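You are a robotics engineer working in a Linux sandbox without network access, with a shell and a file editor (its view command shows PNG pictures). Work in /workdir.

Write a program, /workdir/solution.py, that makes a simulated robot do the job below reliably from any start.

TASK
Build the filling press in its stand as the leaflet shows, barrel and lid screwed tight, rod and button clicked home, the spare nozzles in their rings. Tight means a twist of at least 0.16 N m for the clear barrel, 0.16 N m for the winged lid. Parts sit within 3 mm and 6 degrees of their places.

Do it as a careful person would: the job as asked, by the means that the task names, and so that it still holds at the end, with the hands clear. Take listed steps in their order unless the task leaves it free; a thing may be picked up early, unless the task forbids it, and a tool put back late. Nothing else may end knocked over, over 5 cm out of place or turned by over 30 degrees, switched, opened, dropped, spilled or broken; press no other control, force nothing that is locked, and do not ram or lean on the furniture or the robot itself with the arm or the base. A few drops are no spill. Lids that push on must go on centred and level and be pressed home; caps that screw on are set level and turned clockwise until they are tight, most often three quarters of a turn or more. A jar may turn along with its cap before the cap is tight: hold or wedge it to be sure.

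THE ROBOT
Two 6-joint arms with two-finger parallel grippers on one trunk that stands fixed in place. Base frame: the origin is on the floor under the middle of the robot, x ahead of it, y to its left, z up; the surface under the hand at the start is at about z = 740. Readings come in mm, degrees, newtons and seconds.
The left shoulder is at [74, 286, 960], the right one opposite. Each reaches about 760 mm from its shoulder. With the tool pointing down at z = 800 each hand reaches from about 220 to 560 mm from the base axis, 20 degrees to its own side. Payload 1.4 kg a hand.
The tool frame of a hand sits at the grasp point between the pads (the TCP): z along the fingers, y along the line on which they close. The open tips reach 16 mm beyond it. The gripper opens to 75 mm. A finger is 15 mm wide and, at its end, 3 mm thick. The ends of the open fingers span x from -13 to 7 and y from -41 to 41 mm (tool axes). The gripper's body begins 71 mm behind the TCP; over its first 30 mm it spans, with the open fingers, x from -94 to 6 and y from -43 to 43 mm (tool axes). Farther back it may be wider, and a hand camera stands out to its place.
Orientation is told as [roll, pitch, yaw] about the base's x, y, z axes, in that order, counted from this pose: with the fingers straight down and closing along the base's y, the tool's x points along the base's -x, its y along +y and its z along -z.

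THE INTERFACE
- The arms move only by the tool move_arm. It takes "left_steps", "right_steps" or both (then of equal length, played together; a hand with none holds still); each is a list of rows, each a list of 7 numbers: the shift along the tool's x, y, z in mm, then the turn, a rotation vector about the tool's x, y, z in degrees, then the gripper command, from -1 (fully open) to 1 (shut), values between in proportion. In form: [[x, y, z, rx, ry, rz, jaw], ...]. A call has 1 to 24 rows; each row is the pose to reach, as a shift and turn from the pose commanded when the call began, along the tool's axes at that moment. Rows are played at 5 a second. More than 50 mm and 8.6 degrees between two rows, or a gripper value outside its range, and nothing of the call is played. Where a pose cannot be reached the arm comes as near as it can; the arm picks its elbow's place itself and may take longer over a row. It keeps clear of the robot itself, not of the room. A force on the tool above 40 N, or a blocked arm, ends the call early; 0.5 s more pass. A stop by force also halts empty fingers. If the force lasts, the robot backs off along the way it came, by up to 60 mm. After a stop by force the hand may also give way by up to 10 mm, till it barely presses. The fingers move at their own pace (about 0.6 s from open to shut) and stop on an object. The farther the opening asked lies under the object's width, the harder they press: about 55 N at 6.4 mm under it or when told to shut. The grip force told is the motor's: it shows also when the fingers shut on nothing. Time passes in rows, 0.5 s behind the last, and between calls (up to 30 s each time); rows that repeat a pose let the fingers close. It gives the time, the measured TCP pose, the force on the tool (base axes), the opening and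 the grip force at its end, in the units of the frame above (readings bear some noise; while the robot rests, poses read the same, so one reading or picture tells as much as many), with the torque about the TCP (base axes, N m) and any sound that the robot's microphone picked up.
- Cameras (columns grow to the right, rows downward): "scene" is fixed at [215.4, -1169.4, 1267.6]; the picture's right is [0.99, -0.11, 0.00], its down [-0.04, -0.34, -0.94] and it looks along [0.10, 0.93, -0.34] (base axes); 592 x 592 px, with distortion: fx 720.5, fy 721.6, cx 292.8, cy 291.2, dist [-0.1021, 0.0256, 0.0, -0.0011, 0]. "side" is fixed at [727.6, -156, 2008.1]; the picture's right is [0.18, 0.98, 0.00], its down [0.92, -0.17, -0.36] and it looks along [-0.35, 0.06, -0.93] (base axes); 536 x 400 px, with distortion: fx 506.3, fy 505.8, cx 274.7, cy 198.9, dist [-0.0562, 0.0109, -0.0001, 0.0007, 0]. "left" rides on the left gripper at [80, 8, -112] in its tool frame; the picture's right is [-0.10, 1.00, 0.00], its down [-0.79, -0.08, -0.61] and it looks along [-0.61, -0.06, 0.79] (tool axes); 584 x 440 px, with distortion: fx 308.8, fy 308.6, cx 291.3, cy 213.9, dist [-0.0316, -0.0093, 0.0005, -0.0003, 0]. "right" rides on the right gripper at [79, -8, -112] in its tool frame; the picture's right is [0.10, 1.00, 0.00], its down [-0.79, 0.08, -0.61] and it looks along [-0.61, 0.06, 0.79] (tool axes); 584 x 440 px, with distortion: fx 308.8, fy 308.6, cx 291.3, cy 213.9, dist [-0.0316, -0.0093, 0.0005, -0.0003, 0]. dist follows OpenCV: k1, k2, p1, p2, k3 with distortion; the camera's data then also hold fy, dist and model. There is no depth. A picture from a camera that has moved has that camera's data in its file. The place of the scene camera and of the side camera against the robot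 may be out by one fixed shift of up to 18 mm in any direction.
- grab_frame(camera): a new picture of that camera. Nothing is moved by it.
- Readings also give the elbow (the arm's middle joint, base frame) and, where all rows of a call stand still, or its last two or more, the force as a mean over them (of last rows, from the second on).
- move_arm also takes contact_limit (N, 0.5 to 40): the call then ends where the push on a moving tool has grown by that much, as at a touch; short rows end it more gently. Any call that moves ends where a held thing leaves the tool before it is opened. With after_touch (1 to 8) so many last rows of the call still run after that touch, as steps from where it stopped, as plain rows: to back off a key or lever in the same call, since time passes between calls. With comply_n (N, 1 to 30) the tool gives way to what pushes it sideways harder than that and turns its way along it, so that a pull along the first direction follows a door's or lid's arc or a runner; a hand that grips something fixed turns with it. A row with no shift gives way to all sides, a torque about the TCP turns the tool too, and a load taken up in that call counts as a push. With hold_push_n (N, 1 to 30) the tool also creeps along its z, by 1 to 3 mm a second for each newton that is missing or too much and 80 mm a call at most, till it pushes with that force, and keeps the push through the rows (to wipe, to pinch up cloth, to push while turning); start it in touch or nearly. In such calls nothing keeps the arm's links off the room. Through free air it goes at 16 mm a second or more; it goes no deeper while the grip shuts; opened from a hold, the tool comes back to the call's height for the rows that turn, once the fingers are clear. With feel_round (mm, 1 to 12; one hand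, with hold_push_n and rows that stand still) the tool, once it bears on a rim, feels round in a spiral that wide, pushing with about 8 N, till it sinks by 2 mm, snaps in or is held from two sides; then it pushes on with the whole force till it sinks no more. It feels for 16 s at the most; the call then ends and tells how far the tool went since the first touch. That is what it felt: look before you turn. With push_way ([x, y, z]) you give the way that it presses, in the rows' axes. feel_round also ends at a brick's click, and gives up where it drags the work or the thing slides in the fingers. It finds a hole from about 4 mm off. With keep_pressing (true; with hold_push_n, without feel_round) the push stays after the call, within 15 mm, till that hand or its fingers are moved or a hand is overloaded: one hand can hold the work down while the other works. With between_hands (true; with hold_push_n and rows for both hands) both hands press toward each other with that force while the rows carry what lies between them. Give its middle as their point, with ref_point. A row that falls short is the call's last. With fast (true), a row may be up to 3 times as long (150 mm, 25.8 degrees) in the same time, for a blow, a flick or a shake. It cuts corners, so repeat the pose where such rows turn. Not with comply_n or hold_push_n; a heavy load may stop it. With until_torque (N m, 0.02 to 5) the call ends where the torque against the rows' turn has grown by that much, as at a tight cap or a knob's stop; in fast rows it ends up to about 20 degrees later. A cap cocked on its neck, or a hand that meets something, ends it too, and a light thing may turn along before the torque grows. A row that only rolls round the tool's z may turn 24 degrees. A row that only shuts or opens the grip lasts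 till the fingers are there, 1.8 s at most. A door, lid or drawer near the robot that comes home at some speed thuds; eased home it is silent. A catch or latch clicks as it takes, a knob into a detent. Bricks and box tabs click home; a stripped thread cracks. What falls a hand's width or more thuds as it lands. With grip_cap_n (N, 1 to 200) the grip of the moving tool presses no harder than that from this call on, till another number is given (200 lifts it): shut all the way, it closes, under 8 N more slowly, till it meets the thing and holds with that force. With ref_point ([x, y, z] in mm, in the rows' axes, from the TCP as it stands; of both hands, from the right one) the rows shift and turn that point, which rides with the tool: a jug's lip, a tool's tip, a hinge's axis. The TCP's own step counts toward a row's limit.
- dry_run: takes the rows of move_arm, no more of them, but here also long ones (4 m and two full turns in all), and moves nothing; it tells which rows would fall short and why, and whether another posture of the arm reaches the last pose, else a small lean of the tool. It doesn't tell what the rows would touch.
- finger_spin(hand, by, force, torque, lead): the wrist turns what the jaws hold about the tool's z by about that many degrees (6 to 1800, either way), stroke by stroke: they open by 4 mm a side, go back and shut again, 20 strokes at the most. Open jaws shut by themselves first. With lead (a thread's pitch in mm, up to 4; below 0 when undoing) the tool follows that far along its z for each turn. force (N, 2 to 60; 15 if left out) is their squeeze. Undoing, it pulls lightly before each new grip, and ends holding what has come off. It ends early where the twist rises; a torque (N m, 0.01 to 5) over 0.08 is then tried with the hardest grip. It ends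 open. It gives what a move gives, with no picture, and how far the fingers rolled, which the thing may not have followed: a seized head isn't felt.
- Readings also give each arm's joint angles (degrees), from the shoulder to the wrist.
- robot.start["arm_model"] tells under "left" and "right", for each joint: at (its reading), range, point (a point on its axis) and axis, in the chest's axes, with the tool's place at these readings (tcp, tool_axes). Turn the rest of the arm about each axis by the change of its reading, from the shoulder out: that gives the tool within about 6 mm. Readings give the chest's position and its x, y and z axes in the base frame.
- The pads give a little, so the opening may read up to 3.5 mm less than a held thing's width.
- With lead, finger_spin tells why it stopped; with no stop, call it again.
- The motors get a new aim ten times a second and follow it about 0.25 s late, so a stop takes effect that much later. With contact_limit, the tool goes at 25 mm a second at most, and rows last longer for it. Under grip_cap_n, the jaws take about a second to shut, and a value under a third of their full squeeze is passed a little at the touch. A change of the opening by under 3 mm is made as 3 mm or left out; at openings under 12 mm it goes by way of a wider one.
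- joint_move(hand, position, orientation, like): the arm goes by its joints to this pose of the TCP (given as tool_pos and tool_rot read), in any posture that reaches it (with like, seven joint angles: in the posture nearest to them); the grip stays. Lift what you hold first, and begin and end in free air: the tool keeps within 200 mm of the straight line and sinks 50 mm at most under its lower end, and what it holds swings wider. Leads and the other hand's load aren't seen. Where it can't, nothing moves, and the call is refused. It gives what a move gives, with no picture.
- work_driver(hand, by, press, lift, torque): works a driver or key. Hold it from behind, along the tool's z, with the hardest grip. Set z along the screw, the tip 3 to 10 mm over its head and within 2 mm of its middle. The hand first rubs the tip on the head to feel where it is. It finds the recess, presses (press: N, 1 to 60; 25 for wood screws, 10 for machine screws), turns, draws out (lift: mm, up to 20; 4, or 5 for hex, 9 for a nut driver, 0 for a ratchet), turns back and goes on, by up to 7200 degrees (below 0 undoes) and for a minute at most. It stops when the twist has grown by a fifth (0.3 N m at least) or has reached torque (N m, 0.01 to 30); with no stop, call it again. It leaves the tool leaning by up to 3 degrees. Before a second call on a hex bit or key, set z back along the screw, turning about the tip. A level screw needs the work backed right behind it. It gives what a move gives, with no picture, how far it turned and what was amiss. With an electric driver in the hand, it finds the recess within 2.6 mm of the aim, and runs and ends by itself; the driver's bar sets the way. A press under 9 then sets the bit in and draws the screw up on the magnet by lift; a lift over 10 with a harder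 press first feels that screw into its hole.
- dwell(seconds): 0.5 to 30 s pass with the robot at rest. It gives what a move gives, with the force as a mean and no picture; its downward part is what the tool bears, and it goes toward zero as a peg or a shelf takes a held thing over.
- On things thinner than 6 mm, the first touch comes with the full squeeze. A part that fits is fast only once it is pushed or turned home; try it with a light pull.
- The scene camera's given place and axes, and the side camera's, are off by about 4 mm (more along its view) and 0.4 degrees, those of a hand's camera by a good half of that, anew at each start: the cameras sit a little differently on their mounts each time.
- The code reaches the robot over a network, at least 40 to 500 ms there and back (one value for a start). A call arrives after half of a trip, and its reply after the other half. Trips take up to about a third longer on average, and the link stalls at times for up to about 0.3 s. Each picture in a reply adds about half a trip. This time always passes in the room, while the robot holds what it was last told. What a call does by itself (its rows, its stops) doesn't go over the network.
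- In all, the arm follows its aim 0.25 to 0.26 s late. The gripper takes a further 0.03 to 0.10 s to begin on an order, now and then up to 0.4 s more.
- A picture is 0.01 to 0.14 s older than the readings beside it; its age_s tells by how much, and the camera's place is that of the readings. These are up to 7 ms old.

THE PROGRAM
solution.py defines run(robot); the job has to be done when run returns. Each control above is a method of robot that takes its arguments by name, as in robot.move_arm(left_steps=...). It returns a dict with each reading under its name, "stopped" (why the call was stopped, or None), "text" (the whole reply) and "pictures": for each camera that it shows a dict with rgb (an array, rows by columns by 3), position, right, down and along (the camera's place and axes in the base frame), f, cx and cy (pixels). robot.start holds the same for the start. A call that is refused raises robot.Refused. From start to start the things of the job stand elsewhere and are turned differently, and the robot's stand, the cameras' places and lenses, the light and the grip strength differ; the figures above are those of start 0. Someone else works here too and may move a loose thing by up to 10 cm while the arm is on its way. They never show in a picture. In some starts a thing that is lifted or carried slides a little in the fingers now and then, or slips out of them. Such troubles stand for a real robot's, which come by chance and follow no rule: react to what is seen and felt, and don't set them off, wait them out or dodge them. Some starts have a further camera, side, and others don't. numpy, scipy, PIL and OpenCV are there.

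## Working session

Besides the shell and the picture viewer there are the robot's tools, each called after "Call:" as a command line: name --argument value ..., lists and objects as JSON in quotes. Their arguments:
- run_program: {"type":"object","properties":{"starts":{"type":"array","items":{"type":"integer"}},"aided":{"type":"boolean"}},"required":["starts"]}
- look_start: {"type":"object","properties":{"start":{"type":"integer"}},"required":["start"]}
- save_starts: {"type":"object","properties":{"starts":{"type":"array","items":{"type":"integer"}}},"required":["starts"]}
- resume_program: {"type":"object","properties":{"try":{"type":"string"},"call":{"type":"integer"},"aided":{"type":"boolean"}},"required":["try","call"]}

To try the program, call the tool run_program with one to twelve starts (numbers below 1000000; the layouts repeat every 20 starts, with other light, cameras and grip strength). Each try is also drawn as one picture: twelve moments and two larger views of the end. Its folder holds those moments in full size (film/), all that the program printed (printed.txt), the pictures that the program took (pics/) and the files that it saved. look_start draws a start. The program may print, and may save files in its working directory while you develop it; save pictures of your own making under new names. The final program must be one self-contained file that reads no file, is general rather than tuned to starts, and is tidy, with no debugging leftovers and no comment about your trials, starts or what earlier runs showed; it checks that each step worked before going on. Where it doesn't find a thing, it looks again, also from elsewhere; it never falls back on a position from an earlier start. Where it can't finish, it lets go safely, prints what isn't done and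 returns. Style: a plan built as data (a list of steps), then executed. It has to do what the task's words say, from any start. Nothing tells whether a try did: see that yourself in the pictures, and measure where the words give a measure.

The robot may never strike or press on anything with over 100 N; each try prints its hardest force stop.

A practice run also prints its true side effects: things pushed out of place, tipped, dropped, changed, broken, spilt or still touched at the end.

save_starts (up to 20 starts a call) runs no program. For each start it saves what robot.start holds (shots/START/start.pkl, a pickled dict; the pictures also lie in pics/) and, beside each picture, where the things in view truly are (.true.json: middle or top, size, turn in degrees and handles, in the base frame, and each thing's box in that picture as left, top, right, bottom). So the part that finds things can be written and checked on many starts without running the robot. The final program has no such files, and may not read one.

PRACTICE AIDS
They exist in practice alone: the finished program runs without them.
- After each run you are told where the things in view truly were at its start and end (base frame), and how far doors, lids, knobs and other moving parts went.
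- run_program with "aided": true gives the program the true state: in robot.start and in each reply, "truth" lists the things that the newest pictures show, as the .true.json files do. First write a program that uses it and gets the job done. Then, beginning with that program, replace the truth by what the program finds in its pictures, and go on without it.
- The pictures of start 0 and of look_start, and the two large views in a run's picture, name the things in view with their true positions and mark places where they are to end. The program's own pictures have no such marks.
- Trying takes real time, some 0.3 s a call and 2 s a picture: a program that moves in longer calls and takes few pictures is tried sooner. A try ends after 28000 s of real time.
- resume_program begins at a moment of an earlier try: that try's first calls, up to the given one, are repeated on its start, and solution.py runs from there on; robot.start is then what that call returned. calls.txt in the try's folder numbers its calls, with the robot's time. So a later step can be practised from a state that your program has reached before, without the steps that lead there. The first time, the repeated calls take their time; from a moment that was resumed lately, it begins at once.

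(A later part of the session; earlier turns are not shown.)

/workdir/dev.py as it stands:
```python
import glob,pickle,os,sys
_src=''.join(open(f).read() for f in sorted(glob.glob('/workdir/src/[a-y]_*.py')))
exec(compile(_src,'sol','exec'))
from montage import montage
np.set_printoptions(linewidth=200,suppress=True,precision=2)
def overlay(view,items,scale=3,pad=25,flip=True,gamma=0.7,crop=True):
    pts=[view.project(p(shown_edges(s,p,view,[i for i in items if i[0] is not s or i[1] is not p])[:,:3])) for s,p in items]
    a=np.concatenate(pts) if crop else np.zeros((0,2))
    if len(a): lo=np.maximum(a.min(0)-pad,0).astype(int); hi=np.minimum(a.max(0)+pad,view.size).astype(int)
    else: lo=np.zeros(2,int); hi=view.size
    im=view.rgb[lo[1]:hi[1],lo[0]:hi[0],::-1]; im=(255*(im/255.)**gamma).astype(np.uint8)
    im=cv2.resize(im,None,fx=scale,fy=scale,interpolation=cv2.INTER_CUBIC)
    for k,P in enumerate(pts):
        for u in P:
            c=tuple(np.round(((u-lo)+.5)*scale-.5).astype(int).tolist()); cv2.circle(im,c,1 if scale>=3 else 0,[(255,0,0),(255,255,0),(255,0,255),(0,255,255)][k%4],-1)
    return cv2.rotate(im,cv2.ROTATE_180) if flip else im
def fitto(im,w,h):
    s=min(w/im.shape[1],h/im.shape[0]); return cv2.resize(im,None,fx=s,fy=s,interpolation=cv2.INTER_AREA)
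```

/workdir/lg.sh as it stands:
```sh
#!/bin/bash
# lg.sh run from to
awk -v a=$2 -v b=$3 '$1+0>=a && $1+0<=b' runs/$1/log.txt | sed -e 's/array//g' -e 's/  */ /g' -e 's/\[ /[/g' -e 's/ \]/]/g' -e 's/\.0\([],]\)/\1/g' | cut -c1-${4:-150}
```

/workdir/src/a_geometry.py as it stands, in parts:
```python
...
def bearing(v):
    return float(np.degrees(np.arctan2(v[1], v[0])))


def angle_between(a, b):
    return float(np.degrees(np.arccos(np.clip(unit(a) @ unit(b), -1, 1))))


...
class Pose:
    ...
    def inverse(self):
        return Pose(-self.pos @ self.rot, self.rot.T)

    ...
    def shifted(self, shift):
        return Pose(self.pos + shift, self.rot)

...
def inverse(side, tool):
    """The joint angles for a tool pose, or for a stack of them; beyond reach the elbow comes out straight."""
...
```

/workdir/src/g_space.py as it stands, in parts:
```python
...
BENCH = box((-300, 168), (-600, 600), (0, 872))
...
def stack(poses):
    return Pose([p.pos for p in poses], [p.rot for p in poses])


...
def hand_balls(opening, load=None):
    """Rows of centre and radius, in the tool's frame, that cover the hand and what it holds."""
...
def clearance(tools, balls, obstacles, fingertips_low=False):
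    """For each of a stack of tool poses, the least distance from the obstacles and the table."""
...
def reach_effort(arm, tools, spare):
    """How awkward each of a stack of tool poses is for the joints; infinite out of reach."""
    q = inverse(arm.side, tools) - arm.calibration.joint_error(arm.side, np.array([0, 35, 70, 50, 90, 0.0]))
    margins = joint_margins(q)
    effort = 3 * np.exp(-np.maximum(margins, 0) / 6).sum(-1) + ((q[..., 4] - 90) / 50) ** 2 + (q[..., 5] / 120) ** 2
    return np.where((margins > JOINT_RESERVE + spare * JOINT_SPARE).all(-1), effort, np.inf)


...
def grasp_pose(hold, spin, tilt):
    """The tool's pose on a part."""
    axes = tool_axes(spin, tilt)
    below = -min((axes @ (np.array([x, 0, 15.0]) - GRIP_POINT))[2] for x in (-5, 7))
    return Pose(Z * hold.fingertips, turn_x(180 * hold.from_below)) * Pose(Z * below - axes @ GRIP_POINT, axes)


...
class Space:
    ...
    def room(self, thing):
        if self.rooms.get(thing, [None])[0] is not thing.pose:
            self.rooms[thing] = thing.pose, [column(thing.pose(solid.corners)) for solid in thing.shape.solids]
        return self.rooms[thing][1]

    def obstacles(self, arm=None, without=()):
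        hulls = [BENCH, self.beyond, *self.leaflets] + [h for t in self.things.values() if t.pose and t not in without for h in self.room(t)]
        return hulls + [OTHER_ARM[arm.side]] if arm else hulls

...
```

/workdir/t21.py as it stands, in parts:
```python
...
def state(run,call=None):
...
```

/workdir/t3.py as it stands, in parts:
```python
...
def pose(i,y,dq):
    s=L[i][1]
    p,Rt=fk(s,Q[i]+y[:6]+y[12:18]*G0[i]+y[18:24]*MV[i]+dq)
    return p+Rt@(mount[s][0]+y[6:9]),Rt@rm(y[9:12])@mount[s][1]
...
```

View /workdir/v/lay.png

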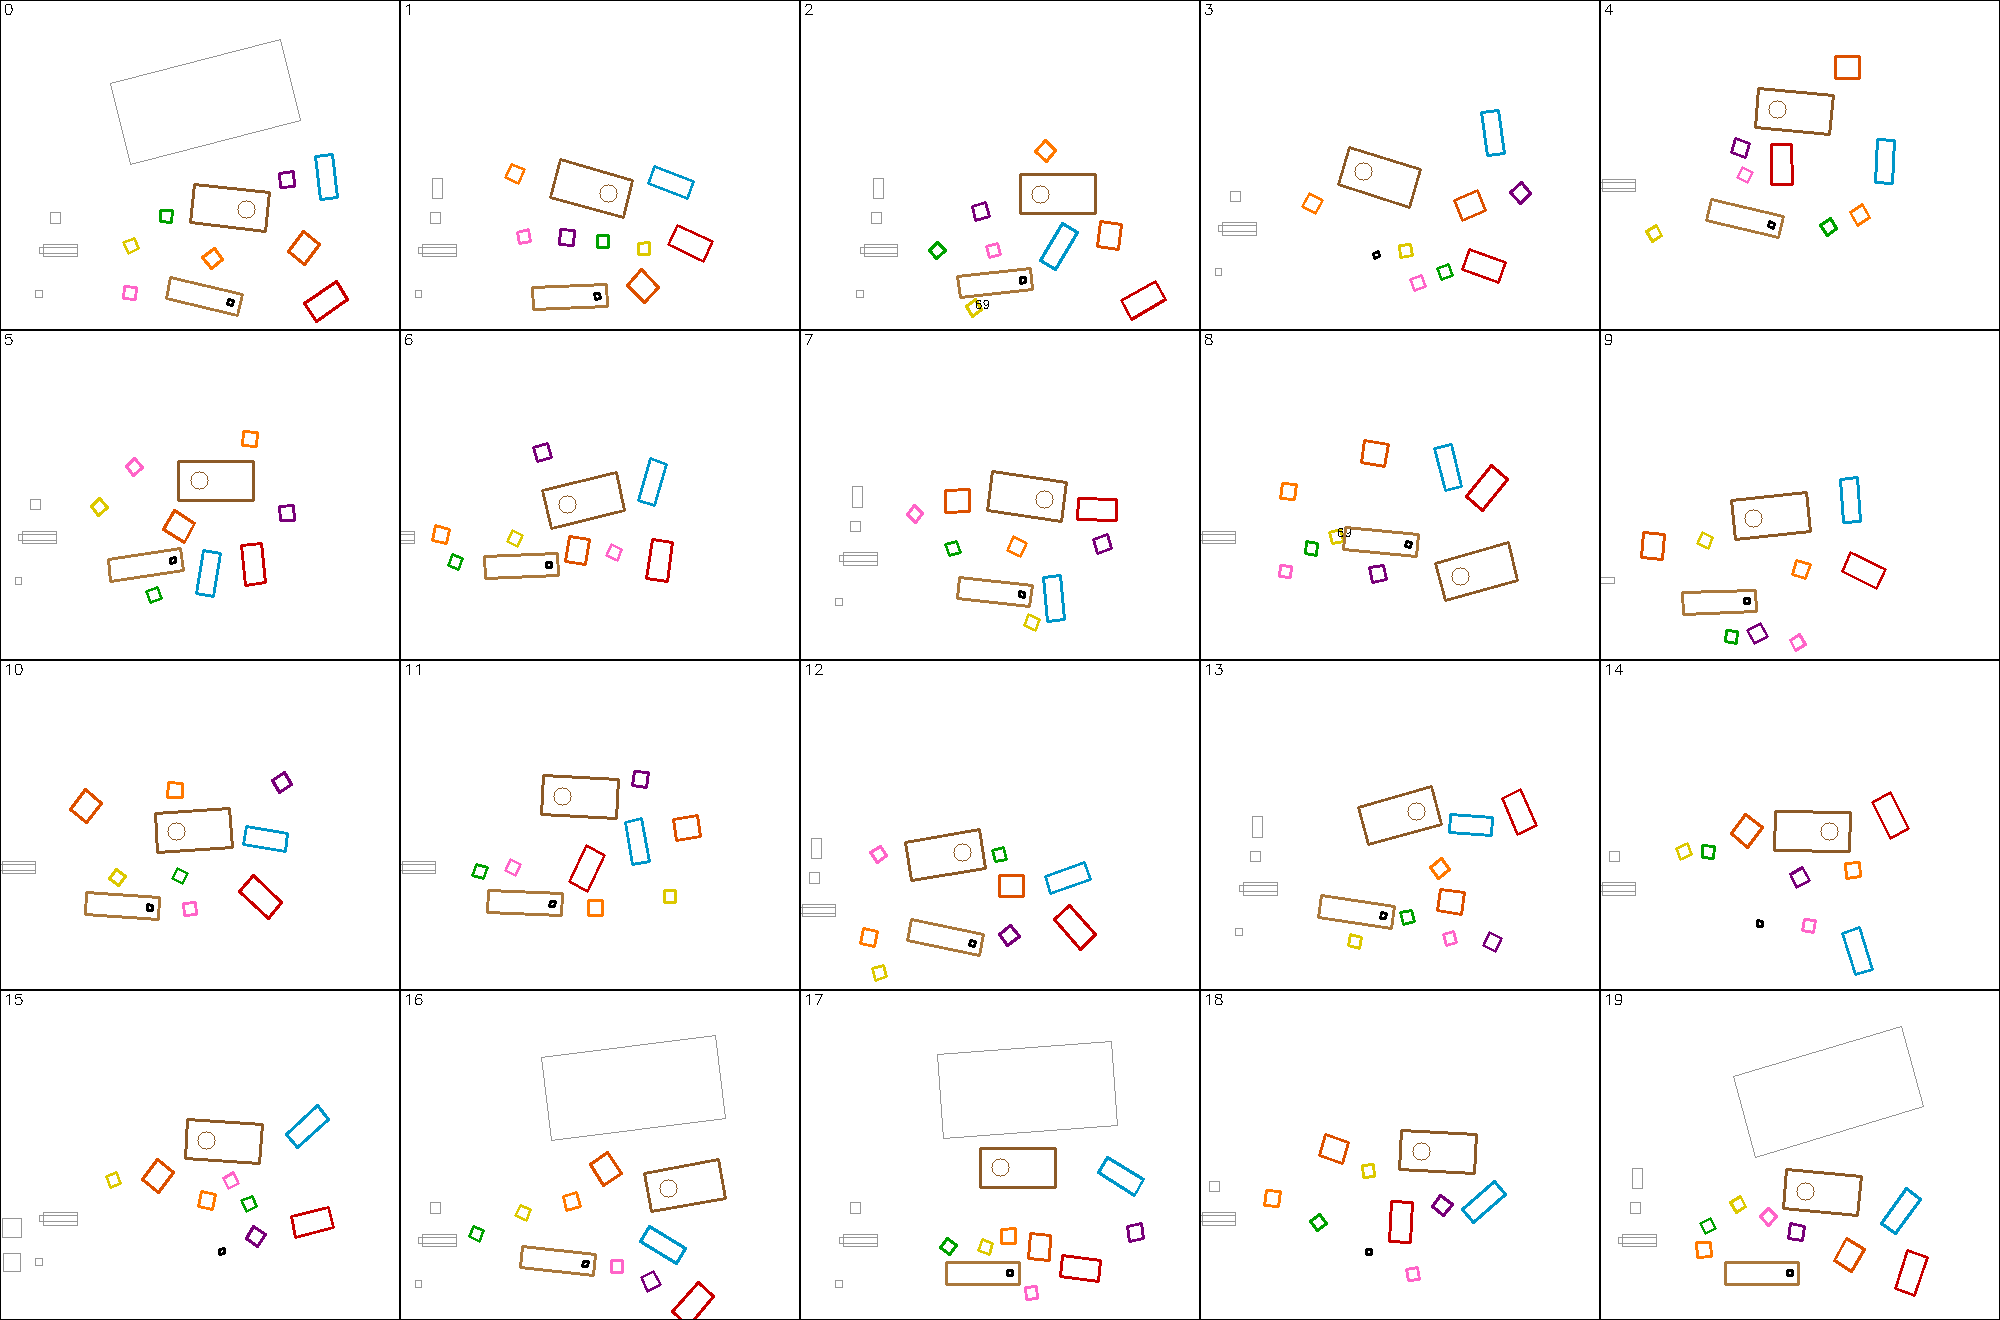

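```bash
cd /workdir && cat > t23.py <<'E'
from t21 import *
j=state('034_start2'); t=j.things['yellow nozzle']; print(t.pose.axis, t.pose.pos, j.things['block'].pose.pos, j.things['block'].pose.yaw)
arm=j.arms['left']
obs=j.space.obstacles(arm,(t,))
for hold in t.holds:
  for spin in (0,180):
    out=[]
    for tilt in range(-110,111,5):
        tool=t.pose*grasp_pose(hold,spin,tilt); tools=stack([tool])
        r=max(reach_effort(arm,tools,True)[0],reach_effort(arm,tools.shifted(Z*50),True)[0])
        if np.isfinite(r):
            hb=hand_balls(hold.width+12)
            g=[clearance(tools,hb,o,True)[0] for o in ([BENCH],j.space.room(j.things['block']),obs)]
            if g[2]>-12: out.append((tilt,round(angle_between(tool.axis,-Z)),np.round(g).tolist()))
    print(hold.fingertips,spin,out)
E
python3 t23.py
```

```text
[-0.9  -0.24  0.36] [233.7   95.29 744.06] [275.33  39.45 740.  ] 96.2591425995469
26.5 0 []
26.5 180 [(-105, 36, [17.0, -9.0, -9.0]), (-100, 31, [5.0, -5.0, -5.0]), (-95, 26, [-0.0, -3.0, -3.0]), (-90, 21, [-2.0, -1.0, -2.0]), (-85, 16, [-5.0, 1.0, -5.0]), (-80, 11, [-9.0, 4.0, -9.0])]
34.5 0 [(75, 36, [17.0, -10.0, -10.0]), (80, 31, [8.0, -9.0, -9.0]), (85, 26, [-2.0, -7.0, -7.0]), (90, 21, [-4.0, -4.0, -4.0]), (95, 16, [-7.0, -1.0, -7.0]), (100, 11, [-11.0, 2.0, -11.0])]
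34.5 180 []
```

Call:
run_program --starts '[12,13,14,15,16,17,18,19,7,9,11]' --aided true

```text
start 12: the program ran to its end; ended at 253 s after 169 calls; force stops 0; side effects: none; picture: runs/035_start12/film.png
truly, at the start (base frame, mm): press stand middle [474.0, 155.0, 765.0], turned 99.0 degrees; nozzle ring middle [404.0, -3.0, 747.0], turned -180.0 degrees; pink nozzle middle [477.0, 315.0, 759.0], turned 123.0 degrees; yellow nozzle middle [204.0, 314.0, 759.0], turned 15.0 degrees; green nozzle middle [476.0, 25.0, 759.0], turned 12.0 degrees; piston middle [290.0, 2.0, 751.0], turned 128.0 degrees; clear barrel middle [422.0, -139.0, 760.0], turned 109.0 degrees; plunger rod middle [272.0, 90.0, 798.0], turned -101.0 degrees; winged lid middle [309.0, -156.0, 751.0], turned -137.0 degrees; thumb button middle [285.0, 338.0, 752.0], turned -11.0 degrees; drying block middle [285.0, 155.0, 756.0], turned -101.0 degrees; green felt pen middle [347.0, 464.0, 758.0], turned -90.0 degrees; pen rest middle [347.0, 459.0, 749.0], turned -90.0 degrees; thumb nut middle [422.0, 470.0, 747.0], turned -90.0 degrees; purple pen holder middle [490.0, 465.0, 782.0], turned -90.0 degrees; crank handle middle [247.0, 510.0, 756.0], turned -90.0 degrees
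truly, at the end (base frame, mm): press stand middle [474.0, 155.0, 765.0], turned 99.0 degrees; nozzle ring middle [480.0, 116.0, 791.0], turned 159.0 degrees; pink nozzle middle [464.0, 215.0, 779.0], turned 38.0 degrees; yellow nozzle middle [204.0, 314.0, 759.0], turned 15.0 degrees; green nozzle middle [471.0, 175.0, 779.0], turned 28.0 degrees; piston middle [290.0, 2.0, 751.0], turned 128.0 degrees; clear barrel middle [422.0, -139.0, 760.0], turned 109.0 degrees; plunger rod middle [272.0, 90.0, 798.0], turned -101.0 degrees; winged lid middle [309.0, -156.0, 751.0], turned -137.0 degrees; thumb button middle [285.0, 338.0, 752.0], turned -11.0 degrees; drying block middle [285.0, 155.0, 756.0], turned -101.0 degrees; green felt pen middle [347.0, 464.0, 758.0], turned -90.0 degrees; crank handle middle [247.0, 510.0, 756.0], turned -90.0 degrees; pen rest middle [347.0, 459.0, 749.0], turned -90.0 degrees; rubber chuck middle [247.0, 575.0, 750.0], turned -90.0 degrees; thumb nut middle [422.0, 470.0, 747.0], turned -90.0 degrees
yellow nozzle: the left arm did not get there: out of reach
yellow nozzle: the left arm did not get there: out of reach
yellow nozzle: the left arm did not get there: out of reach
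yellow nozzle: the left arm did not get there: out of reach
CRASH SystemError('same trouble again')
calls 169 real 808 cpu 99

start 13: the program ran to its end; ended at 1069 s after 563 calls; force stops 0; side effects: fp rod is still touched; picture: runs/035_start13/film.png
truly, at the start (base frame, mm): press stand middle [565.0, 24.0, 765.0], turned 105.0 degrees; nozzle ring middle [367.0, -98.0, 747.0], turned 172.0 degrees; pink nozzle middle [283.0, -96.0, 759.0], turned 15.0 degrees; yellow nozzle middle [276.0, 132.0, 759.0], turned -13.0 degrees; green nozzle middle [332.0, 6.0, 759.0], turned -166.0 degrees; piston middle [275.0, -198.0, 751.0], turned 64.0 degrees; clear barrel middle [544.0, -146.0, 760.0], turned -93.0 degrees; plunger rod middle [335.0, 64.0, 798.0], turned -98.0 degrees; winged lid middle [574.0, -262.0, 751.0], turned 24.0 degrees; thumb button middle [444.0, -72.0, 752.0], turned -141.0 degrees; drying block middle [344.0, 129.0, 756.0], turned -98.0 degrees; green felt pen middle [397.0, 364.0, 758.0], turned -90.0 degrees; pen rest middle [397.0, 359.0, 749.0], turned -90.0 degrees; crank handle middle [297.0, 410.0, 756.0], turned -90.0 degrees; thumb nut middle [472.0, 370.0, 747.0], turned -90.0 degrees; purple pen holder middle [540.0, 365.0, 782.0], turned -90.0 degrees
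truly, at the end (base frame, mm): press stand middle [565.0, 24.0, 765.0], turned 105.0 degrees; nozzle ring middle [575.0, -15.0, 791.0], turned 165.0 degrees; pink nozzle middle [550.0, 82.0, 779.0], turned 12.0 degrees; yellow nozzle middle [575.0, -15.0, 782.0], turned -62.0 degrees; green nozzle middle [560.0, 42.0, 779.0], turned -97.0 degrees; piston middle [575.0, -14.0, 812.0], turned 104.0 degrees; clear barrel middle [575.0, -15.0, 837.0], turned -145.0 degrees; plunger rod middle [353.0, -18.0, 940.0], turned -156.0 degrees; winged lid middle [421.0, 22.0, 751.0], turned 48.0 degrees; thumb button middle [444.0, -72.0, 752.0], turned -141.0 degrees; crank handle middle [297.0, 410.0, 756.0], turned -90.0 degrees; rubber chuck middle [297.0, 475.0, 750.0], turned -90.0 degrees; small wheel middle [377.0, 475.0, 754.0], turned -90.0 degrees; drying block middle [344.0, 128.0, 756.0], turned -98.0 degrees; green felt pen middle [397.0, 364.0, 758.0], turned -90.0 degrees; drive wheel middle [352.0, 570.0, 753.0], turned -90.0 degrees
rod: the stand was not seen where it had been
rod: the stand was not seen where it had been
rod: the stand was not seen where it had been
rod: the stand was not seen where it had been
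CRASH SystemError('same trouble again')
calls 563 real 1407 cpu 170

start 14: the program ran to its end; ended at 211 s after 110 calls; force stops 0; side effects: none; picture: runs/035_start14/film.png
truly, at the start (base frame, mm): press stand middle [529.0, -6.0, 765.0], turned 89.0 degrees; nozzle ring middle [531.0, 152.0, 747.0], turned -128.0 degrees; pink nozzle middle [312.0, 2.0, 759.0], turned 171.0 degrees; yellow nozzle middle [483.0, 302.0, 759.0], turned 21.0 degrees; green nozzle middle [482.0, 244.0, 759.0], turned 88.0 degrees; piston middle [423.0, 25.0, 751.0], turned 27.0 degrees; clear barrel middle [254.0, -114.0, 760.0], turned -162.0 degrees; plunger rod middle [317.0, 120.0, 798.0], turned -92.0 degrees; winged lid middle [566.0, -193.0, 751.0], turned 27.0 degrees; thumb button middle [440.0, -103.0, 752.0], turned -85.0 degrees; crank handle middle [297.0, 510.0, 756.0], turned -90.0 degrees; green felt pen middle [397.0, 464.0, 758.0], turned -90.0 degrees; rubber chuck middle [297.0, 575.0, 750.0], turned -90.0 degrees; pen rest middle [397.0, 459.0, 749.0], turned -90.0 degrees; small wheel middle [377.0, 575.0, 754.0], turned -90.0 degrees; thumb nut middle [472.0, 470.0, 747.0], turned -90.0 degrees
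truly, at the end (base frame, mm): press stand middle [529.0, -6.0, 765.0], turned 89.0 degrees; nozzle ring middle [531.0, 152.0, 747.0], turned -128.0 degrees; pink nozzle middle [312.0, 2.0, 759.0], turned 171.0 degrees; yellow nozzle middle [483.0, 302.0, 759.0], turned 21.0 degrees; green nozzle middle [543.0, 191.0, 751.0], turned 65.0 degrees; piston middle [423.0, 25.0, 751.0], turned 27.0 degrees; clear barrel middle [254.0, -114.0, 760.0], turned -162.0 degrees; plunger rod middle [317.0, 120.0, 798.0], turned -92.0 degrees; winged lid middle [566.0, -193.0, 751.0], turned 27.0 degrees; thumb button middle [440.0, -103.0, 752.0], turned -85.0 degrees; crank handle middle [297.0, 510.0, 756.0], turned -90.0 degrees; green felt pen middle [397.0, 464.0, 758.0], turned -90.0 degrees; rubber chuck middle [297.0, 575.0, 750.0], turned -90.0 degrees; pen rest middle [397.0, 459.0, 749.0], turned -90.0 degrees; small wheel middle [377.0, 575.0, 754.0], turned -90.0 degrees; thumb nut middle [472.0, 470.0, 747.0], turned -90.0 degrees
green nozzle: the green nozzle lies where no hand can take it
green nozzle: the green nozzle lies where no hand can take it
green nozzle: the green nozzle lies where no hand can take it
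green nozzle: the green nozzle lies where no hand can take it
CRASH SystemError('same trouble again')
calls 110 real 765 cpu 97

start 15: the program did not end by itself; ended at 98 s after 75 calls; force stops 0; side effects: none; picture: runs/035_start15/film.png
truly, at the start (base frame, mm): press stand middle [575.0, -33.0, 765.0], turned -94.0 degrees; nozzle ring middle [496.0, 125.0, 747.0], turned 52.0 degrees; pink nozzle middle [485.0, -50.0, 759.0], turned 117.0 degrees; yellow nozzle middle [486.0, 232.0, 759.0], turned 22.0 degrees; green nozzle middle [432.0, -94.0, 759.0], turned 22.0 degrees; piston middle [357.0, -110.0, 751.0], turned 56.0 degrees; clear barrel middle [609.0, -234.0, 760.0], turned -49.0 degrees; plunger rod middle [322.0, -29.0, 798.0], turned -83.0 degrees; winged lid middle [389.0, -245.0, 751.0], turned -76.0 degrees; thumb button middle [439.0, 7.0, 752.0], turned 168.0 degrees; crank handle middle [297.0, 410.0, 756.0], turned -90.0 degrees; rubber chuck middle [297.0, 475.0, 750.0], turned -90.0 degrees; small wheel middle [377.0, 475.0, 754.0], turned -90.0 degrees; green felt pen middle [397.0, 364.0, 758.0], turned -90.0 degrees; pen rest middle [397.0, 359.0, 749.0], turned -90.0 degrees; drive wheel middle [352.0, 570.0, 753.0], turned -90.0 degrees
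truly, at the end (base frame, mm): press stand middle [575.0, -33.0, 765.0], turned -94.0 degrees; nozzle ring middle [496.0, 125.0, 747.0], turned 52.0 degrees; pink nozzle middle [485.0, -50.0, 759.0], turned 117.0 degrees; yellow nozzle middle [486.0, 232.0, 759.0], turned 22.0 degrees; green nozzle middle [432.0, -94.0, 759.0], turned 22.0 degrees; piston middle [357.0, -110.0, 751.0], turned 56.0 degrees; clear barrel middle [609.0, -234.0, 760.0], turned -49.0 degrees; plunger rod middle [322.0, -29.0, 798.0], turned -83.0 degrees; winged lid middle [389.0, -245.0, 751.0], turned -76.0 degrees; thumb button middle [439.0, 7.0, 752.0], turned 168.0 degrees; crank handle middle [297.0, 410.0, 756.0], turned -90.0 degrees; rubber chuck middle [297.0, 475.0, 750.0], turned -90.0 degrees; small wheel middle [377.0, 475.0, 754.0], turned -90.0 degrees; drive wheel middle [352.0, 570.0, 753.0], turned -90.0 degrees; green felt pen middle [397.0, 364.0, 758.0], turned -90.0 degrees; pen rest middle [397.0, 359.0, 749.0], turned -90.0 degrees

start 16: the program ran to its end; ended at 1035 s after 608 calls; force stops 0; side effects: none; picture: runs/035_start16/film.png
truly, at the start (base frame, mm): press stand middle [473.0, -180.0, 765.0], turned -80.0 degrees; nozzle ring middle [512.0, 10.0, 747.0], turned 123.0 degrees; pink nozzle middle [288.0, -17.0, 759.0], turned -89.0 degrees; yellow nozzle middle [411.0, 208.0, 759.0], turned -24.0 degrees; green nozzle middle [363.0, 320.0, 759.0], turned -22.0 degrees; piston middle [254.0, -98.0, 751.0], turned -153.0 degrees; clear barrel middle [337.0, -127.0, 760.0], turned -121.0 degrees; plunger rod middle [293.0, 59.0, 798.0], turned -96.0 degrees; winged lid middle [201.0, -200.0, 751.0], turned 138.0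 degrees; thumb button middle [437.0, 92.0, 752.0], turned 104.0 degrees; drying block middle [300.0, 125.0, 756.0], turned -96.0 degrees; leaflet middle [698.0, -56.0, 873.0], turned -83.0 degrees; green felt pen middle [347.0, 414.0, 758.0], turned -90.0 degrees; pen rest middle [347.0, 409.0, 749.0], turned -90.0 degrees; crank handle middle [247.0, 460.0, 756.0], turned -90.0 degrees; thumb nut middle [422.0, 420.0, 747.0], turned -90.0 degrees
truly, at the end (base frame, mm): press stand middle [473.0, -180.0, 765.0], turned -80.0 degrees; nozzle ring middle [466.0, -141.0, 791.0], turned 157.0 degrees; pink nozzle middle [484.0, -240.0, 779.0], turned -97.0 degrees; yellow nozzle middle [466.0, -141.0, 782.0], turned -66.0 degrees; green nozzle middle [476.0, -198.0, 779.0], turned -108.0 degrees; piston middle [467.0, -141.0, 812.0], turned 143.0 degrees; clear barrel middle [466.0, -141.0, 837.0], turned -74.0 degrees; plunger rod middle [467.0, -141.0, 867.0], turned -135.0 degrees; winged lid middle [466.0, -141.0, 888.0], turned -158.0 degrees; thumb button middle [467.0, -141.0, 924.0], turned 81.0 degrees; crank handle middle [247.0, 460.0, 756.0], turned -90.0 degrees; green felt pen middle [347.0, 414.0, 758.0], turned -90.0 degrees; rubber chuck middle [247.0, 525.0, 750.0], turned -90.0 degrees; pen rest middle [347.0, 409.0, 749.0], turned -90.0 degrees; small wheel middle [327.0, 525.0, 754.0], turned -90.0 degrees; thumb nut middle [422.0, 420.0, 747.0], turned -90.0 degrees
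barrel: the fingers did not get round the barrel
The filling press is built.
calls 608 real 1363 cpu 119

start 17: the program ran to its end; ended at 207 s after 143 calls; force stops 0; side effects: fp rod is still touched; picture: runs/035_start17/film.png
truly, at the start (base frame, mm): press stand middle [515.0, -19.0, 765.0], turned -90.0 degrees; nozzle ring middle [332.0, -71.0, 747.0], turned -94.0 degrees; pink nozzle middle [227.0, -52.0, 759.0], turned -85.0 degrees; yellow nozzle middle [332.0, 58.0, 759.0], turned -108.0 degrees; green nozzle middle [334.0, 148.0, 759.0], turned -130.0 degrees; piston middle [366.0, -301.0, 751.0], turned -79.0 degrees; clear barrel middle [495.0, -267.0, 760.0], turned 59.0 degrees; plunger rod middle [272.0, -1.0, 798.0], turned -90.0 degrees; winged lid middle [283.0, -169.0, 751.0], turned -97.0 degrees; thumb button middle [357.0, 3.0, 752.0], turned -179.0 degrees; drying block middle [272.0, 65.0, 756.0], turned -90.0 degrees; green felt pen middle [347.0, 364.0, 758.0], turned -90.0 degrees; pen rest middle [347.0, 359.0, 749.0], turned -90.0 degrees; thumb nut middle [422.0, 370.0, 747.0], turned -90.0 degrees; crank handle middle [247.0, 410.0, 756.0], turned -90.0 degrees; leaflet middle [693.0, -42.0, 873.0], turned -86.0 degrees
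truly, at the end (base frame, mm): press stand middle [515.0, -19.0, 765.0], turned -90.0 degrees; nozzle ring middle [332.0, -71.0, 747.0], turned -94.0 degrees; pink nozzle middle [227.0, -52.0, 759.0], turned -85.0 degrees; yellow nozzle middle [332.0, 58.0, 759.0], turned -108.0 degrees; green nozzle middle [515.0, -37.0, 779.0], turned -125.0 degrees; piston middle [366.0, -301.0, 751.0], turned -79.0 degrees; clear barrel middle [495.0, -267.0, 760.0], turned 59.0 degrees; plunger rod middle [276.0, 6.0, 798.0], turned -85.0 degrees; winged lid middle [283.0, -169.0, 751.0], turned -97.0 degrees; thumb button middle [357.0, 3.0, 752.0], turned -179.0 degrees; drying block middle [274.0, 67.0, 756.0], turned -89.0 degrees; small wheel middle [327.0, 475.0, 754.0], turned -90.0 degrees; green felt pen middle [347.0, 364.0, 758.0], turned -90.0 degrees; drive wheel middle [302.0, 570.0, 753.0], turned -90.0 degrees; pen rest middle [347.0, 359.0, 749.0], turned -90.0 degrees; thumb nut middle [422.0, 370.0, 747.0], turned -90.0 degrees
pink nozzle: the fingers did not get round the pink nozzle
pink nozzle: the fingers did not get round the pink nozzle
pink nozzle: the fingers did not get round the pink nozzle
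pink nozzle: the fingers did not get round the pink nozzle
CRASH SystemError('same trouble again')
calls 143 real 782 cpu 95

start 18: the program ran to its end; ended at 1230 s after 678 calls; force stops 0; side effects: none; picture: runs/035_start18/film.png
truly, at the start (base frame, mm): press stand middle [550.0, -68.0, 765.0], turned -93.0 degrees; nozzle ring middle [558.0, 182.0, 747.0], turned 162.0 degrees; pink nozzle middle [270.0, -7.0, 759.0], turned 97.0 degrees; yellow nozzle middle [507.0, 100.0, 759.0], turned -175.0 degrees; green nozzle middle [389.0, 220.0, 759.0], turned -54.0 degrees; piston middle [428.0, -77.0, 751.0], turned 142.0 degrees; clear barrel middle [436.0, -178.0, 760.0], turned 130.0 degrees; plunger rod middle [321.0, 99.0, 798.0], turned -90.0 degrees; winged lid middle [389.0, 22.0, 751.0], turned -3.0 degrees; thumb button middle [444.0, 330.0, 752.0], turned 174.0 degrees; crank handle middle [297.0, 510.0, 756.0], turned -90.0 degrees; green felt pen middle [397.0, 464.0, 758.0], turned -90.0 degrees; rubber chuck middle [297.0, 575.0, 750.0], turned -90.0 degrees; pen rest middle [397.0, 459.0, 749.0], turned -90.0 degrees; small wheel middle [377.0, 575.0, 754.0], turned -90.0 degrees; thumb nut middle [472.0, 470.0, 747.0], turned -90.0 degrees
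truly, at the end (base frame, mm): press stand middle [549.0, -68.0, 765.0], turned -94.0 degrees; nozzle ring middle [552.0, -29.0, 791.0], turned 144.0 degrees; pink nozzle middle [545.0, -130.0, 779.0], turned 101.0 degrees; yellow nozzle middle [552.0, -29.0, 782.0], turned 159.0 degrees; green nozzle middle [548.0, -88.0, 779.0], turned -93.0 degrees; piston middle [551.0, -29.0, 812.0], turned 144.0 degrees; clear barrel middle [552.0, -29.0, 837.0], turned 54.0 degrees; plunger rod middle [551.0, -29.0, 867.0], turned -116.0 degrees; winged lid middle [552.0, -29.0, 888.0], turned 10.0 degrees; thumb button middle [551.0, -29.0, 924.0], turned 124.0 degrees; green felt pen middle [397.0, 464.0, 758.0], turned -90.0 degrees; pen rest middle [397.0, 459.0, 749.0], turned -90.0 degrees; thumb nut middle [472.0, 470.0, 747.0], turned -90.0 degrees; purple pen holder middle [540.0, 465.0, 782.0], turned -90.0 degrees; drying block middle [320.0, 164.0, 756.0], turned -90.0 degrees; striper base middle [506.0, 630.0, 798.0], turned -90.0 degrees
pink nozzle: the fingers missed the pink nozzle
barrel: the stand was not seen where it had been
The filling press is built.
calls 678 real 1486 cpu 142

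start 19: the program ran to its end; ended at 1201 s after 717 calls; force stops 1, the hardest at 40 N; side effects: fp rod is still touched; picture: runs/035_start19/film.png
truly, at the start (base frame, mm): press stand middle [457.0, -29.0, 765.0], turned -95.0 degrees; nozzle ring middle [314.0, -94.0, 747.0], turned 59.0 degrees; pink nozzle middle [402.0, 99.0, 759.0], turned 136.0 degrees; yellow nozzle middle [430.0, 172.0, 759.0], turned -152.0 degrees; green nozzle middle [381.0, 244.0, 759.0], turned -154.0 degrees; piston middle [366.0, 32.0, 751.0], turned 170.0 degrees; clear barrel middle [415.0, -218.0, 760.0], turned 143.0 degrees; plunger rod middle [272.0, 49.0, 798.0], turned -90.0 degrees; winged lid middle [273.0, -243.0, 751.0], turned -19.0 degrees; thumb button middle [326.0, 255.0, 752.0], turned 93.0 degrees; drying block middle [272.0, 115.0, 756.0], turned -90.0 degrees; green felt pen middle [347.0, 414.0, 758.0], turned -90.0 degrees; pen rest middle [347.0, 409.0, 749.0], turned -90.0 degrees; thumb nut middle [422.0, 420.0, 747.0], turned -90.0 degrees; purple pen holder middle [490.0, 415.0, 782.0], turned -90.0 degrees; leaflet middle [690.0, -45.0, 873.0], turned -74.0 degrees
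truly, at the end (base frame, mm): press stand middle [457.0, -29.0, 765.0], turned -96.0 degrees; nozzle ring middle [461.0, 10.0, 791.0], turned 22.0 degrees; pink nozzle middle [451.0, -90.0, 779.0], turned 159.0 degrees; yellow nozzle middle [461.0, 11.0, 782.0], turned -144.0 degrees; green nozzle middle [455.0, -47.0, 779.0], turned 174.0 degrees; piston middle [461.0, 11.0, 812.0], turned 155.0 degrees; clear barrel middle [461.0, 10.0, 837.0], turned -139.0 degrees; plunger rod middle [452.0, 3.0, 940.0], turned -145.0 degrees; winged lid middle [447.0, -219.0, 751.0], turned 44.0 degrees; thumb button middle [326.0, 255.0, 752.0], turned 93.0 degrees; crank handle middle [247.0, 460.0, 756.0], turned -90.0 degrees; green felt pen middle [347.0, 414.0, 758.0], turned -90.0 degrees; rubber chuck middle [247.0, 525.0, 750.0], turned -90.0 degrees; small wheel middle [327.0, 525.0, 754.0], turned -90.0 degrees; pen rest middle [347.0, 409.0, 749.0], turned -90.0 degrees; leaflet middle [690.0, -45.0, 873.0], turned -74.0 degrees
lid: the right arm did not get there: stopped in row 3 (right hand): the force on the tool passed its limit at 40 N (the readings are from after the stop); the commanded pose is now the measured one
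rod: there is no place to put the rod down
rod: there is no place to put the rod down
rod: there is no place to put the rod down
rod: there is no place to put the rod down
CRASH SystemError('same trouble again')
calls 717 real 1442 cpu 129

start 7: the program ran to its end; ended at 1540 s after 892 calls; force stops 0; side effects: none; picture: runs/035_start7/film.png
truly, at the start (base frame, mm): press stand middle [540.0, -41.0, 765.0], turned 82.0 degrees; nozzle ring middle [530.0, 126.0, 747.0], turned -179.0 degrees; pink nozzle middle [500.0, 228.0, 759.0], turned -43.0 degrees; yellow nozzle middle [251.0, -53.0, 759.0], turned 158.0 degrees; green nozzle middle [421.0, 137.0, 759.0], turned 19.0 degrees; piston middle [431.0, -222.0, 751.0], turned 18.0 degrees; clear barrel middle [306.0, -106.0, 761.0], turned -174.0 degrees; plunger rod middle [315.0, -29.0, 798.0], turned -96.0 degrees; winged lid middle [511.0, -209.0, 751.0], turned -91.0 degrees; thumb button middle [425.0, -17.0, 752.0], turned 64.0 degrees; drying block middle [321.0, 37.0, 756.0], turned -96.0 degrees; green felt pen middle [397.0, 364.0, 758.0], turned -90.0 degrees; pen rest middle [397.0, 359.0, 749.0], turned -90.0 degrees; crank handle middle [297.0, 410.0, 756.0], turned -90.0 degrees; thumb nut middle [472.0, 370.0, 747.0], turned -90.0 degrees; purple pen holder middle [540.0, 365.0, 782.0], turned -90.0 degrees
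truly, at the end (base frame, mm): press stand middle [540.0, -41.0, 765.0], turned 82.0 degrees; nozzle ring middle [534.0, -80.0, 791.0], turned 141.0 degrees; pink nozzle middle [548.0, 19.0, 779.0], turned -156.0 degrees; yellow nozzle middle [535.0, -81.0, 782.0], turned 66.0 degrees; green nozzle middle [543.0, -22.0, 779.0], turned 18.0 degrees; piston middle [534.0, -81.0, 812.0], turned 19.0 degrees; clear barrel middle [534.0, -80.0, 837.0], turned 22.0 degrees; plunger rod middle [534.0, -81.0, 867.0], turned -125.0 degrees; winged lid middle [534.0, -80.0, 888.0], turned -128.0 degrees; thumb button middle [534.0, -81.0, 924.0], turned 48.0 degrees; crank handle middle [297.0, 410.0, 756.0], turned -90.0 degrees; rubber chuck middle [297.0, 475.0, 750.0], turned -90.0 degrees; small wheel middle [377.0, 475.0, 754.0], turned -90.0 degrees; green felt pen middle [397.0, 364.0, 758.0], turned -90.0 degrees; pen rest middle [397.0, 359.0, 749.0], turned -90.0 degrees; thumb nut middle [472.0, 370.0, 747.0], turned -90.0 degrees
The filling press is built.
calls 892 real 1704 cpu 136

start 9: the program did not end by itself; ended at 101 s after 75 calls; force stops 0; side effects: none; picture: runs/035_start9/film.png
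truly, at the start (base frame, mm): press stand middle [495.0, 94.0, 765.0], turned -84.0 degrees; nozzle ring middle [427.0, 377.0, 747.0], turned -95.0 degrees; pink nozzle middle [204.0, 29.0, 759.0], turned -59.0 degrees; yellow nozzle middle [439.0, 251.0, 759.0], turned 65.0 degrees; green nozzle middle [218.0, 189.0, 759.0], turned 84.0 degrees; piston middle [226.0, 126.0, 751.0], turned -153.0 degrees; clear barrel middle [532.0, -97.0, 760.0], turned 5.0 degrees; plunger rod middle [300.0, 151.0, 798.0], turned -88.0 degrees; winged lid middle [371.0, -129.0, 751.0], turned 65.0 degrees; thumb button middle [373.0, 21.0, 752.0], turned 73.0 degrees; drying block middle [297.0, 217.0, 756.0], turned -88.0 degrees; green felt pen middle [347.0, 514.0, 758.0], turned -90.0 degrees
truly, at the end (base frame, mm): press stand middle [495.0, 94.0, 765.0], turned -84.0 degrees; nozzle ring middle [427.0, 377.0, 747.0], turned -95.0 degrees; pink nozzle middle [204.0, 29.0, 759.0], turned -59.0 degrees; yellow nozzle middle [439.0, 251.0, 759.0], turned 65.0 degrees; green nozzle middle [218.0, 189.0, 759.0], turned 84.0 degrees; piston middle [226.0, 126.0, 751.0], turned -153.0 degrees; clear barrel middle [532.0, -97.0, 760.0], turned 5.0 degrees; plunger rod middle [300.0, 151.0, 798.0], turned -88.0 degrees; winged lid middle [371.0, -129.0, 751.0], turned 65.0 degrees; thumb button middle [373.0, 21.0, 752.0], turned 73.0 degrees; green felt pen middle [347.0, 514.0, 758.0], turned -90.0 degrees; crank handle middle [247.0, 560.0, 756.0], turned -90.0 degrees; pen rest middle [347.0, 509.0, 749.0], turned -90.0 degrees; thumb nut middle [422.0, 520.0, 747.0], turned -90.0 degrees; rubber chuck middle [247.0, 625.0, 750.0], turned -90.0 degrees; small wheel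 middle [327.0, 625.0, 754.0], turned -90.0 degrees

start 11: the program ran to its end; ended at 1242 s after 732 calls; force stops 0; side effects: none; picture: runs/035_start11/film.png
truly, at the start (base frame, mm): press stand middle [608.0, 73.0, 765.0], turned -93.0 degrees; nozzle ring middle [537.0, -185.0, 747.0], turned -171.0 degrees; pink nozzle middle [446.0, 233.0, 759.0], turned 155.0 degrees; yellow nozzle middle [379.0, -144.0, 759.0], turned -1.0 degrees; green nozzle middle [437.0, 312.0, 759.0], turned 161.0 degrees; piston middle [649.0, -73.0, 751.0], turned 84.0 degrees; clear barrel middle [505.0, -65.0, 760.0], turned -170.0 degrees; plunger rod middle [362.0, 138.0, 798.0], turned -92.0 degrees; winged lid middle [444.0, 55.0, 751.0], turned 154.0 degrees; thumb button middle [354.0, 34.0, 752.0], turned 90.0 degrees; drying block middle [365.0, 204.0, 756.0], turned -92.0 degrees; green felt pen middle [447.0, 464.0, 758.0], turned -90.0 degrees; pen rest middle [447.0, 459.0, 749.0], turned -90.0 degrees; crank handle middle [347.0, 510.0, 756.0], turned -90.0 degrees
truly, at the end (base frame, mm): press stand middle [608.0, 73.0, 765.0], turned -93.0 degrees; nozzle ring middle [610.0, 113.0, 791.0], turned 146.0 degrees; pink nozzle middle [605.0, 12.0, 779.0], turned 127.0 degrees; yellow nozzle middle [610.0, 113.0, 782.0], turned 43.0 degrees; green nozzle middle [607.0, 54.0, 779.0], turned 104.0 degrees; piston middle [609.0, 113.0, 812.0], turned 134.0 degrees; clear barrel middle [610.0, 113.0, 837.0], turned -53.0 degrees; plunger rod middle [609.0, 113.0, 867.0], turned -66.0 degrees; winged lid middle [610.0, 113.0, 888.0], turned 125.0 degrees; thumb button middle [609.0, 113.0, 924.0], turned 117.0 degrees; crank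 handle middle [347.0, 510.0, 756.0], turned -90.0 degrees; rubber chuck middle [347.0, 575.0, 750.0], turned -90.0 degrees; green felt pen middle [447.0, 464.0, 758.0], turned -90.0 degrees; pen rest middle [447.0, 459.0, 749.0], turned -90.0 degrees; small wheel middle [427.0, 575.0, 754.0], turned -90.0 degrees; thumb nut middle [522.0, 470.0, 747.0], turned -90.0 degrees
barrel: the right arm did not get there: stopped in row 5 (right hand): the held thing left the tool; the commanded pose is now the measured one
barrel: the fingers did not get round the barrel
The filling press is built.
calls 732 real 1500 cpu 130
```

```bash
cd /workdir; for s in 15 9; do ls runs/035_start$s; cat runs/035_start$s/printed.txt | tail -5; tail -3 runs/035_start$s/log.txt | cut -c1-200; done; dmesg 2>/dev/null | tail -5; cat /sys/fs/cgroup/memory.events 2>/dev/null; free -m; df -h /workdir | tail -1
```

```text
calls.txt
film
film.png
log.txt
pics
printed.txt
s75.pkl
solution.py
75   find block [0.86 0.69 0.6 ] (array([316.07,  37.86, 756.  ]), 0) ([314.0, 36.0, 756.0], [740.0, 772.0], -83.0, 0)
75   find ring [0.95 0.74 0.43] (array([500.73, 122.96, 747.5 ]), 0) ([496.0, 125.0, 747.0], [740.0, 755.0], 52.0, 0)
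75   find lid [0.85 0.37 0.  ] (array([ 386.26, -246.73,  751.5 ]), 0) ([389.0, -245.0, 751.0], [740.0, 763.0], -76.0, 0)
calls.txt
film
film.png
log.txt
pics
printed.txt
s75.pkl
solution.py
75 survey 24
               total        used        free      shared  buff/cache   available
Mem:            3984         294        3763          13         101        3689
Swap:              0           0           0
/dev/vda        252G  5.4G   76G   7% /
```

```bash
cd /workdir && ./lg.sh 035_start12 135 170 220 | head -40; echo; ./lg.sh 035_start17 75 143 200 | grep -v find | tail -32
```

```text
136 over at [0.2 1.3 7.3] lean [0.4 -0.4] yaw -0.1 F [0.4 0.3 1.]
137 touch at [1.1 2.5 5.8] lean [0.4 -0.4] yaw -0.1 F [0.9 -0. -2.6]
138 rocked at [-2.7 1.1 1.1] lean [0.2 0.7] yaw -0.3 F [-0.3 0.4 -2.2]
139 down at [-2.5 1.5 0.5] lean [-0.1 -0.1] yaw -0.3 F [0. -0.2 -2.8]
144 measure stand 0.77 319 [-0.63 -1.55 1.63 -0.25 0.33 -0.2]
144 check ring 0.92 344 [-0.37 -0.61 -0.49 -0.08 0.15 0.61]
144 truth ([480, 116, 791], [784, 799], 159, 0)
144 ===== set_in yellow nozzle
144 take yellow nozzle left tilt 0 26.5 False [223.21 304.51 740.] to goal
145 >> left hand out of reach, approached as far as the arm can: row 14 (row 14: the arm would meet the robot's body; short by 5.0 mm and 0.0 degrees)
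145 TROUBLE the left arm did not get there: out of reach
149 take yellow nozzle left tilt 0 26.5 False [223.21 304.51 740.] to goal
152 measure yellow nozzle 0.95 149 [2.45 0.03 1.36 -0.04 0.02 -6.]
153 >> left hand out of reach, approached as far as the arm can: row 3 (row 3: the arm would meet the robot's body; short by 11.0 mm and 2.0 degrees)
153 TROUBLE the left arm did not get there: out of reach
157 take yellow nozzle left tilt 0 26.5 False [225.66 304.54 740.] to goal
160 measure yellow nozzle 0.9 149 [0.13 -0.18 1.33 -0.08 -0. -6.]
161 >> left hand out of reach, approached as far as the arm can: row 2 (row 2: the arm would meet the robot's body; short by 4.0 mm and 1.0 degrees)
161 TROUBLE the left arm did not get there: out of reach
165 take yellow nozzle left tilt 0 26.5 False [225.79 304.36 740.] to goal
168 measure yellow nozzle 0.95 149 [0.07 -0.29 1.57 -0.09 0.02 6.]
169 >> left hand out of reach, approached as far as the arm can: row 2 (row 2: the arm would meet the robot's body; short by 6.0 mm and 1.0 degrees)
169 TROUBLE the left arm did not get there: out of reach
169 Traceback (most recent call last):

75 survey 24
75 ===== set_in green nozzle
75 take green nozzle right tilt 15 26.5 False [334.64 150.13 740.] to goal
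78 measure green nozzle 0.79 168 [-0.75 1.08 1.86 0.1 0.03 -6.01]
81 grip [-0.44 -1.89 -4.6 -0.47 0.2 0.02] 25.8
84 in hand 0.79 135 [-0.4 0.08 -1.56 -0.06 0.24 0.07]
87 in hand 0.87 137 [0.38 0.04 -0.52 -0.13 0.14 0.14]
87 measure stand 0.92 295 [-0.51 1.9 0.5 -0.02 0.32 0.11]
91 down at [0.4 -0.7 4.5] lean [-0.2 -0.1] yaw 0.0 F [0.7 0.4 -2.4]
95 measure stand 0.92 299 [0.47 -0.5 0.6 -0.02 0.3 -0.02]
95 check green nozzle 0.93 147 [-0.34 0.82 0.88 0.7 -0.6 -4.12]
95 truth ([515, -37, 779], [760, 798], -125, 0)
95 ===== set_in pink nozzle
95 take pink nozzle right tilt 0 26.5 False [226.99 -51. 740.] to goal
98 measure pink nozzle 0.95 151 [1.51 1.28 2.29 0.03 0.06 6.]
104 off [12.2 9.07 21.7 2.11 -3.47 -0.58] [-0.31 -0.11 -12.08] [0.11 3.77 1.64 -1.21 -2.12 -0.62]
104 TROUBLE the fingers did not get round the pink nozzle
108 take pink nozzle right tilt 0 26.5 False [228.5 -49.72 740.] to goal
111 measure pink nozzle 0.94 150 [0.77 -0.58 2.67 0.07 0.06 6.]
117 off [9.39 3.21 20.22 0.86 -3.09 -0.95] [-0.07 0.22 -11.71] [0.13 3.61 1.22 -1.94 -2.46 -1.01]
117 TROUBLE the fingers did not get round the pink nozzle
121 take pink nozzle right tilt 0 26.5 False [229.27 -50.3 740.] to goal
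124 measure pink nozzle 0.91 149 [-0.14 0.4 2.54 0.04 0.06 -6.]
130 off [11.79 5.27 18.87 1.24 -3.75 -0.78] [-0.43 -0.12 -10.96] [0.09 3.47 1.15 -1.03 -2.8 -0.84]
130 TROUBLE the fingers did not get round the pink nozzle
134 take pink nozzle right tilt 0 26.5 False [229.13 -49.9 740.] to goal
137 measure pink nozzle 0.91 149 [0.18 -0.21 2.36 0.04 0.08 -6.]
143 off [11.58 8.27 18.32 1.93 -3.12 -0.49] [-0.56 -0.18 -10.45] [0.12 3.28 1.48 -0.86 -1.85 -0.47]
143 TROUBLE the fingers did not get round the pink nozzle
143 Traceback (most recent call last):
```

```bash
cd /workdir && cat > t24.py <<'E'
from t21 import *
j=state('035_start17',104); arm=j.arms['right']
import re
c=open('runs/035_start17/calls.txt').read().split('\n'); print(c[103][:300]); 
t=j.things['pink nozzle']; rod=j.things['rod']
tool=j.calibration.tool('right',arm.aim-np.array([0.11,3.77,1.64,-1.21,-2.12,-0.62]))
print(tool.pos, bearing(-tool.rot[:,0]), 'rod top in tool',tool.inverse(rod.pose([0,0,108])),tool.inverse(rod.pose([0,0,98])), rod.pose.pos, rod.pose.axis, arm.opening)
E
python3 t24.py; ls runs/035_start17/film runs/035_start17/pics | head -40; cat showv.py | head -30
```

```text
104 152.8 s move_arm
[240.92 -39.72 805.49] 80.36254786285002 rod top in tool [-464.09 -317.39   97.88] [-473.97 -315.88   98.26] [638.73 475.1  746.12] [-0.02 -1.    0.  ] 46.6
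runs/035_start17/film:
00_0s.png
01_20s.png
02_31s.png
03_50s.png
04_72s.png
05_83s.png
06_103s.png
07_117s.png
08_142s.png
09_166s.png
10_186s.png
11_207s.png

runs/035_start17/pics:
000_left.json
000_left.png
000_right.json
000_right.png
000_scene.json
000_scene.png
000_side.json
000_side.png
006_left.json
006_left.png
009_left.json
009_left.png
013_left.json
013_left.png
016_left.json
016_left.png
020_left.json
020_left.png
023_left.json
023_left.png
028_left.json
028_left.png
031_left.json
031_left.png
035_left.json
from dev import *
def loadv(f):
    tag,side,q,cam,bl,pic,png,items,truth=pickle.load(open(f,'rb'))
    pic['rgb']=cv2.imdecode(png,1); v=View(pic,side,q,Pose(*cam),[(s,Pose(*p)) for s,p in zip([PALM,FINGERS[-1],FINGERS[1]],bl)])
    return v,[(globals()[n],Pose(p,r)) for n,p,r in items],truth
if __name__=='__main__':
    d=sys.argv[1]; full=sys.argv[2]=='f'; ims=[]
    for k in sys.argv[3:]:
        for f in sorted(glob.glob(f'runs/{d}/v{k}*.pkl' if '_' in k else f'runs/{d}/v{k}_*.pkl'))[:1]:
            v,items,_=loadv(f); im=fitto(overlay(v,items,scale=2 if full else 3,crop=not full,pad=30),440 if full else 330,330)
            c=np.zeros((330,440 if full else 330,3),np.uint8); c[:im.shape[0],:im.shape[1]]=im[:330,:c.shape[1]]; cv2.putText(c,os.path.basename(f)[:-4],(3,12),0,.45,(255,255,255)); ims.append(c)
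    n=3 if full else 4
    while len(ims)%n and len(ims)>n: ims.append(ims[0]*0)
    cv2.imwrite('v/s.png',np.vstack([np.hstack(ims[i:i+n]) for i in range(0,len(ims),n)]))
```

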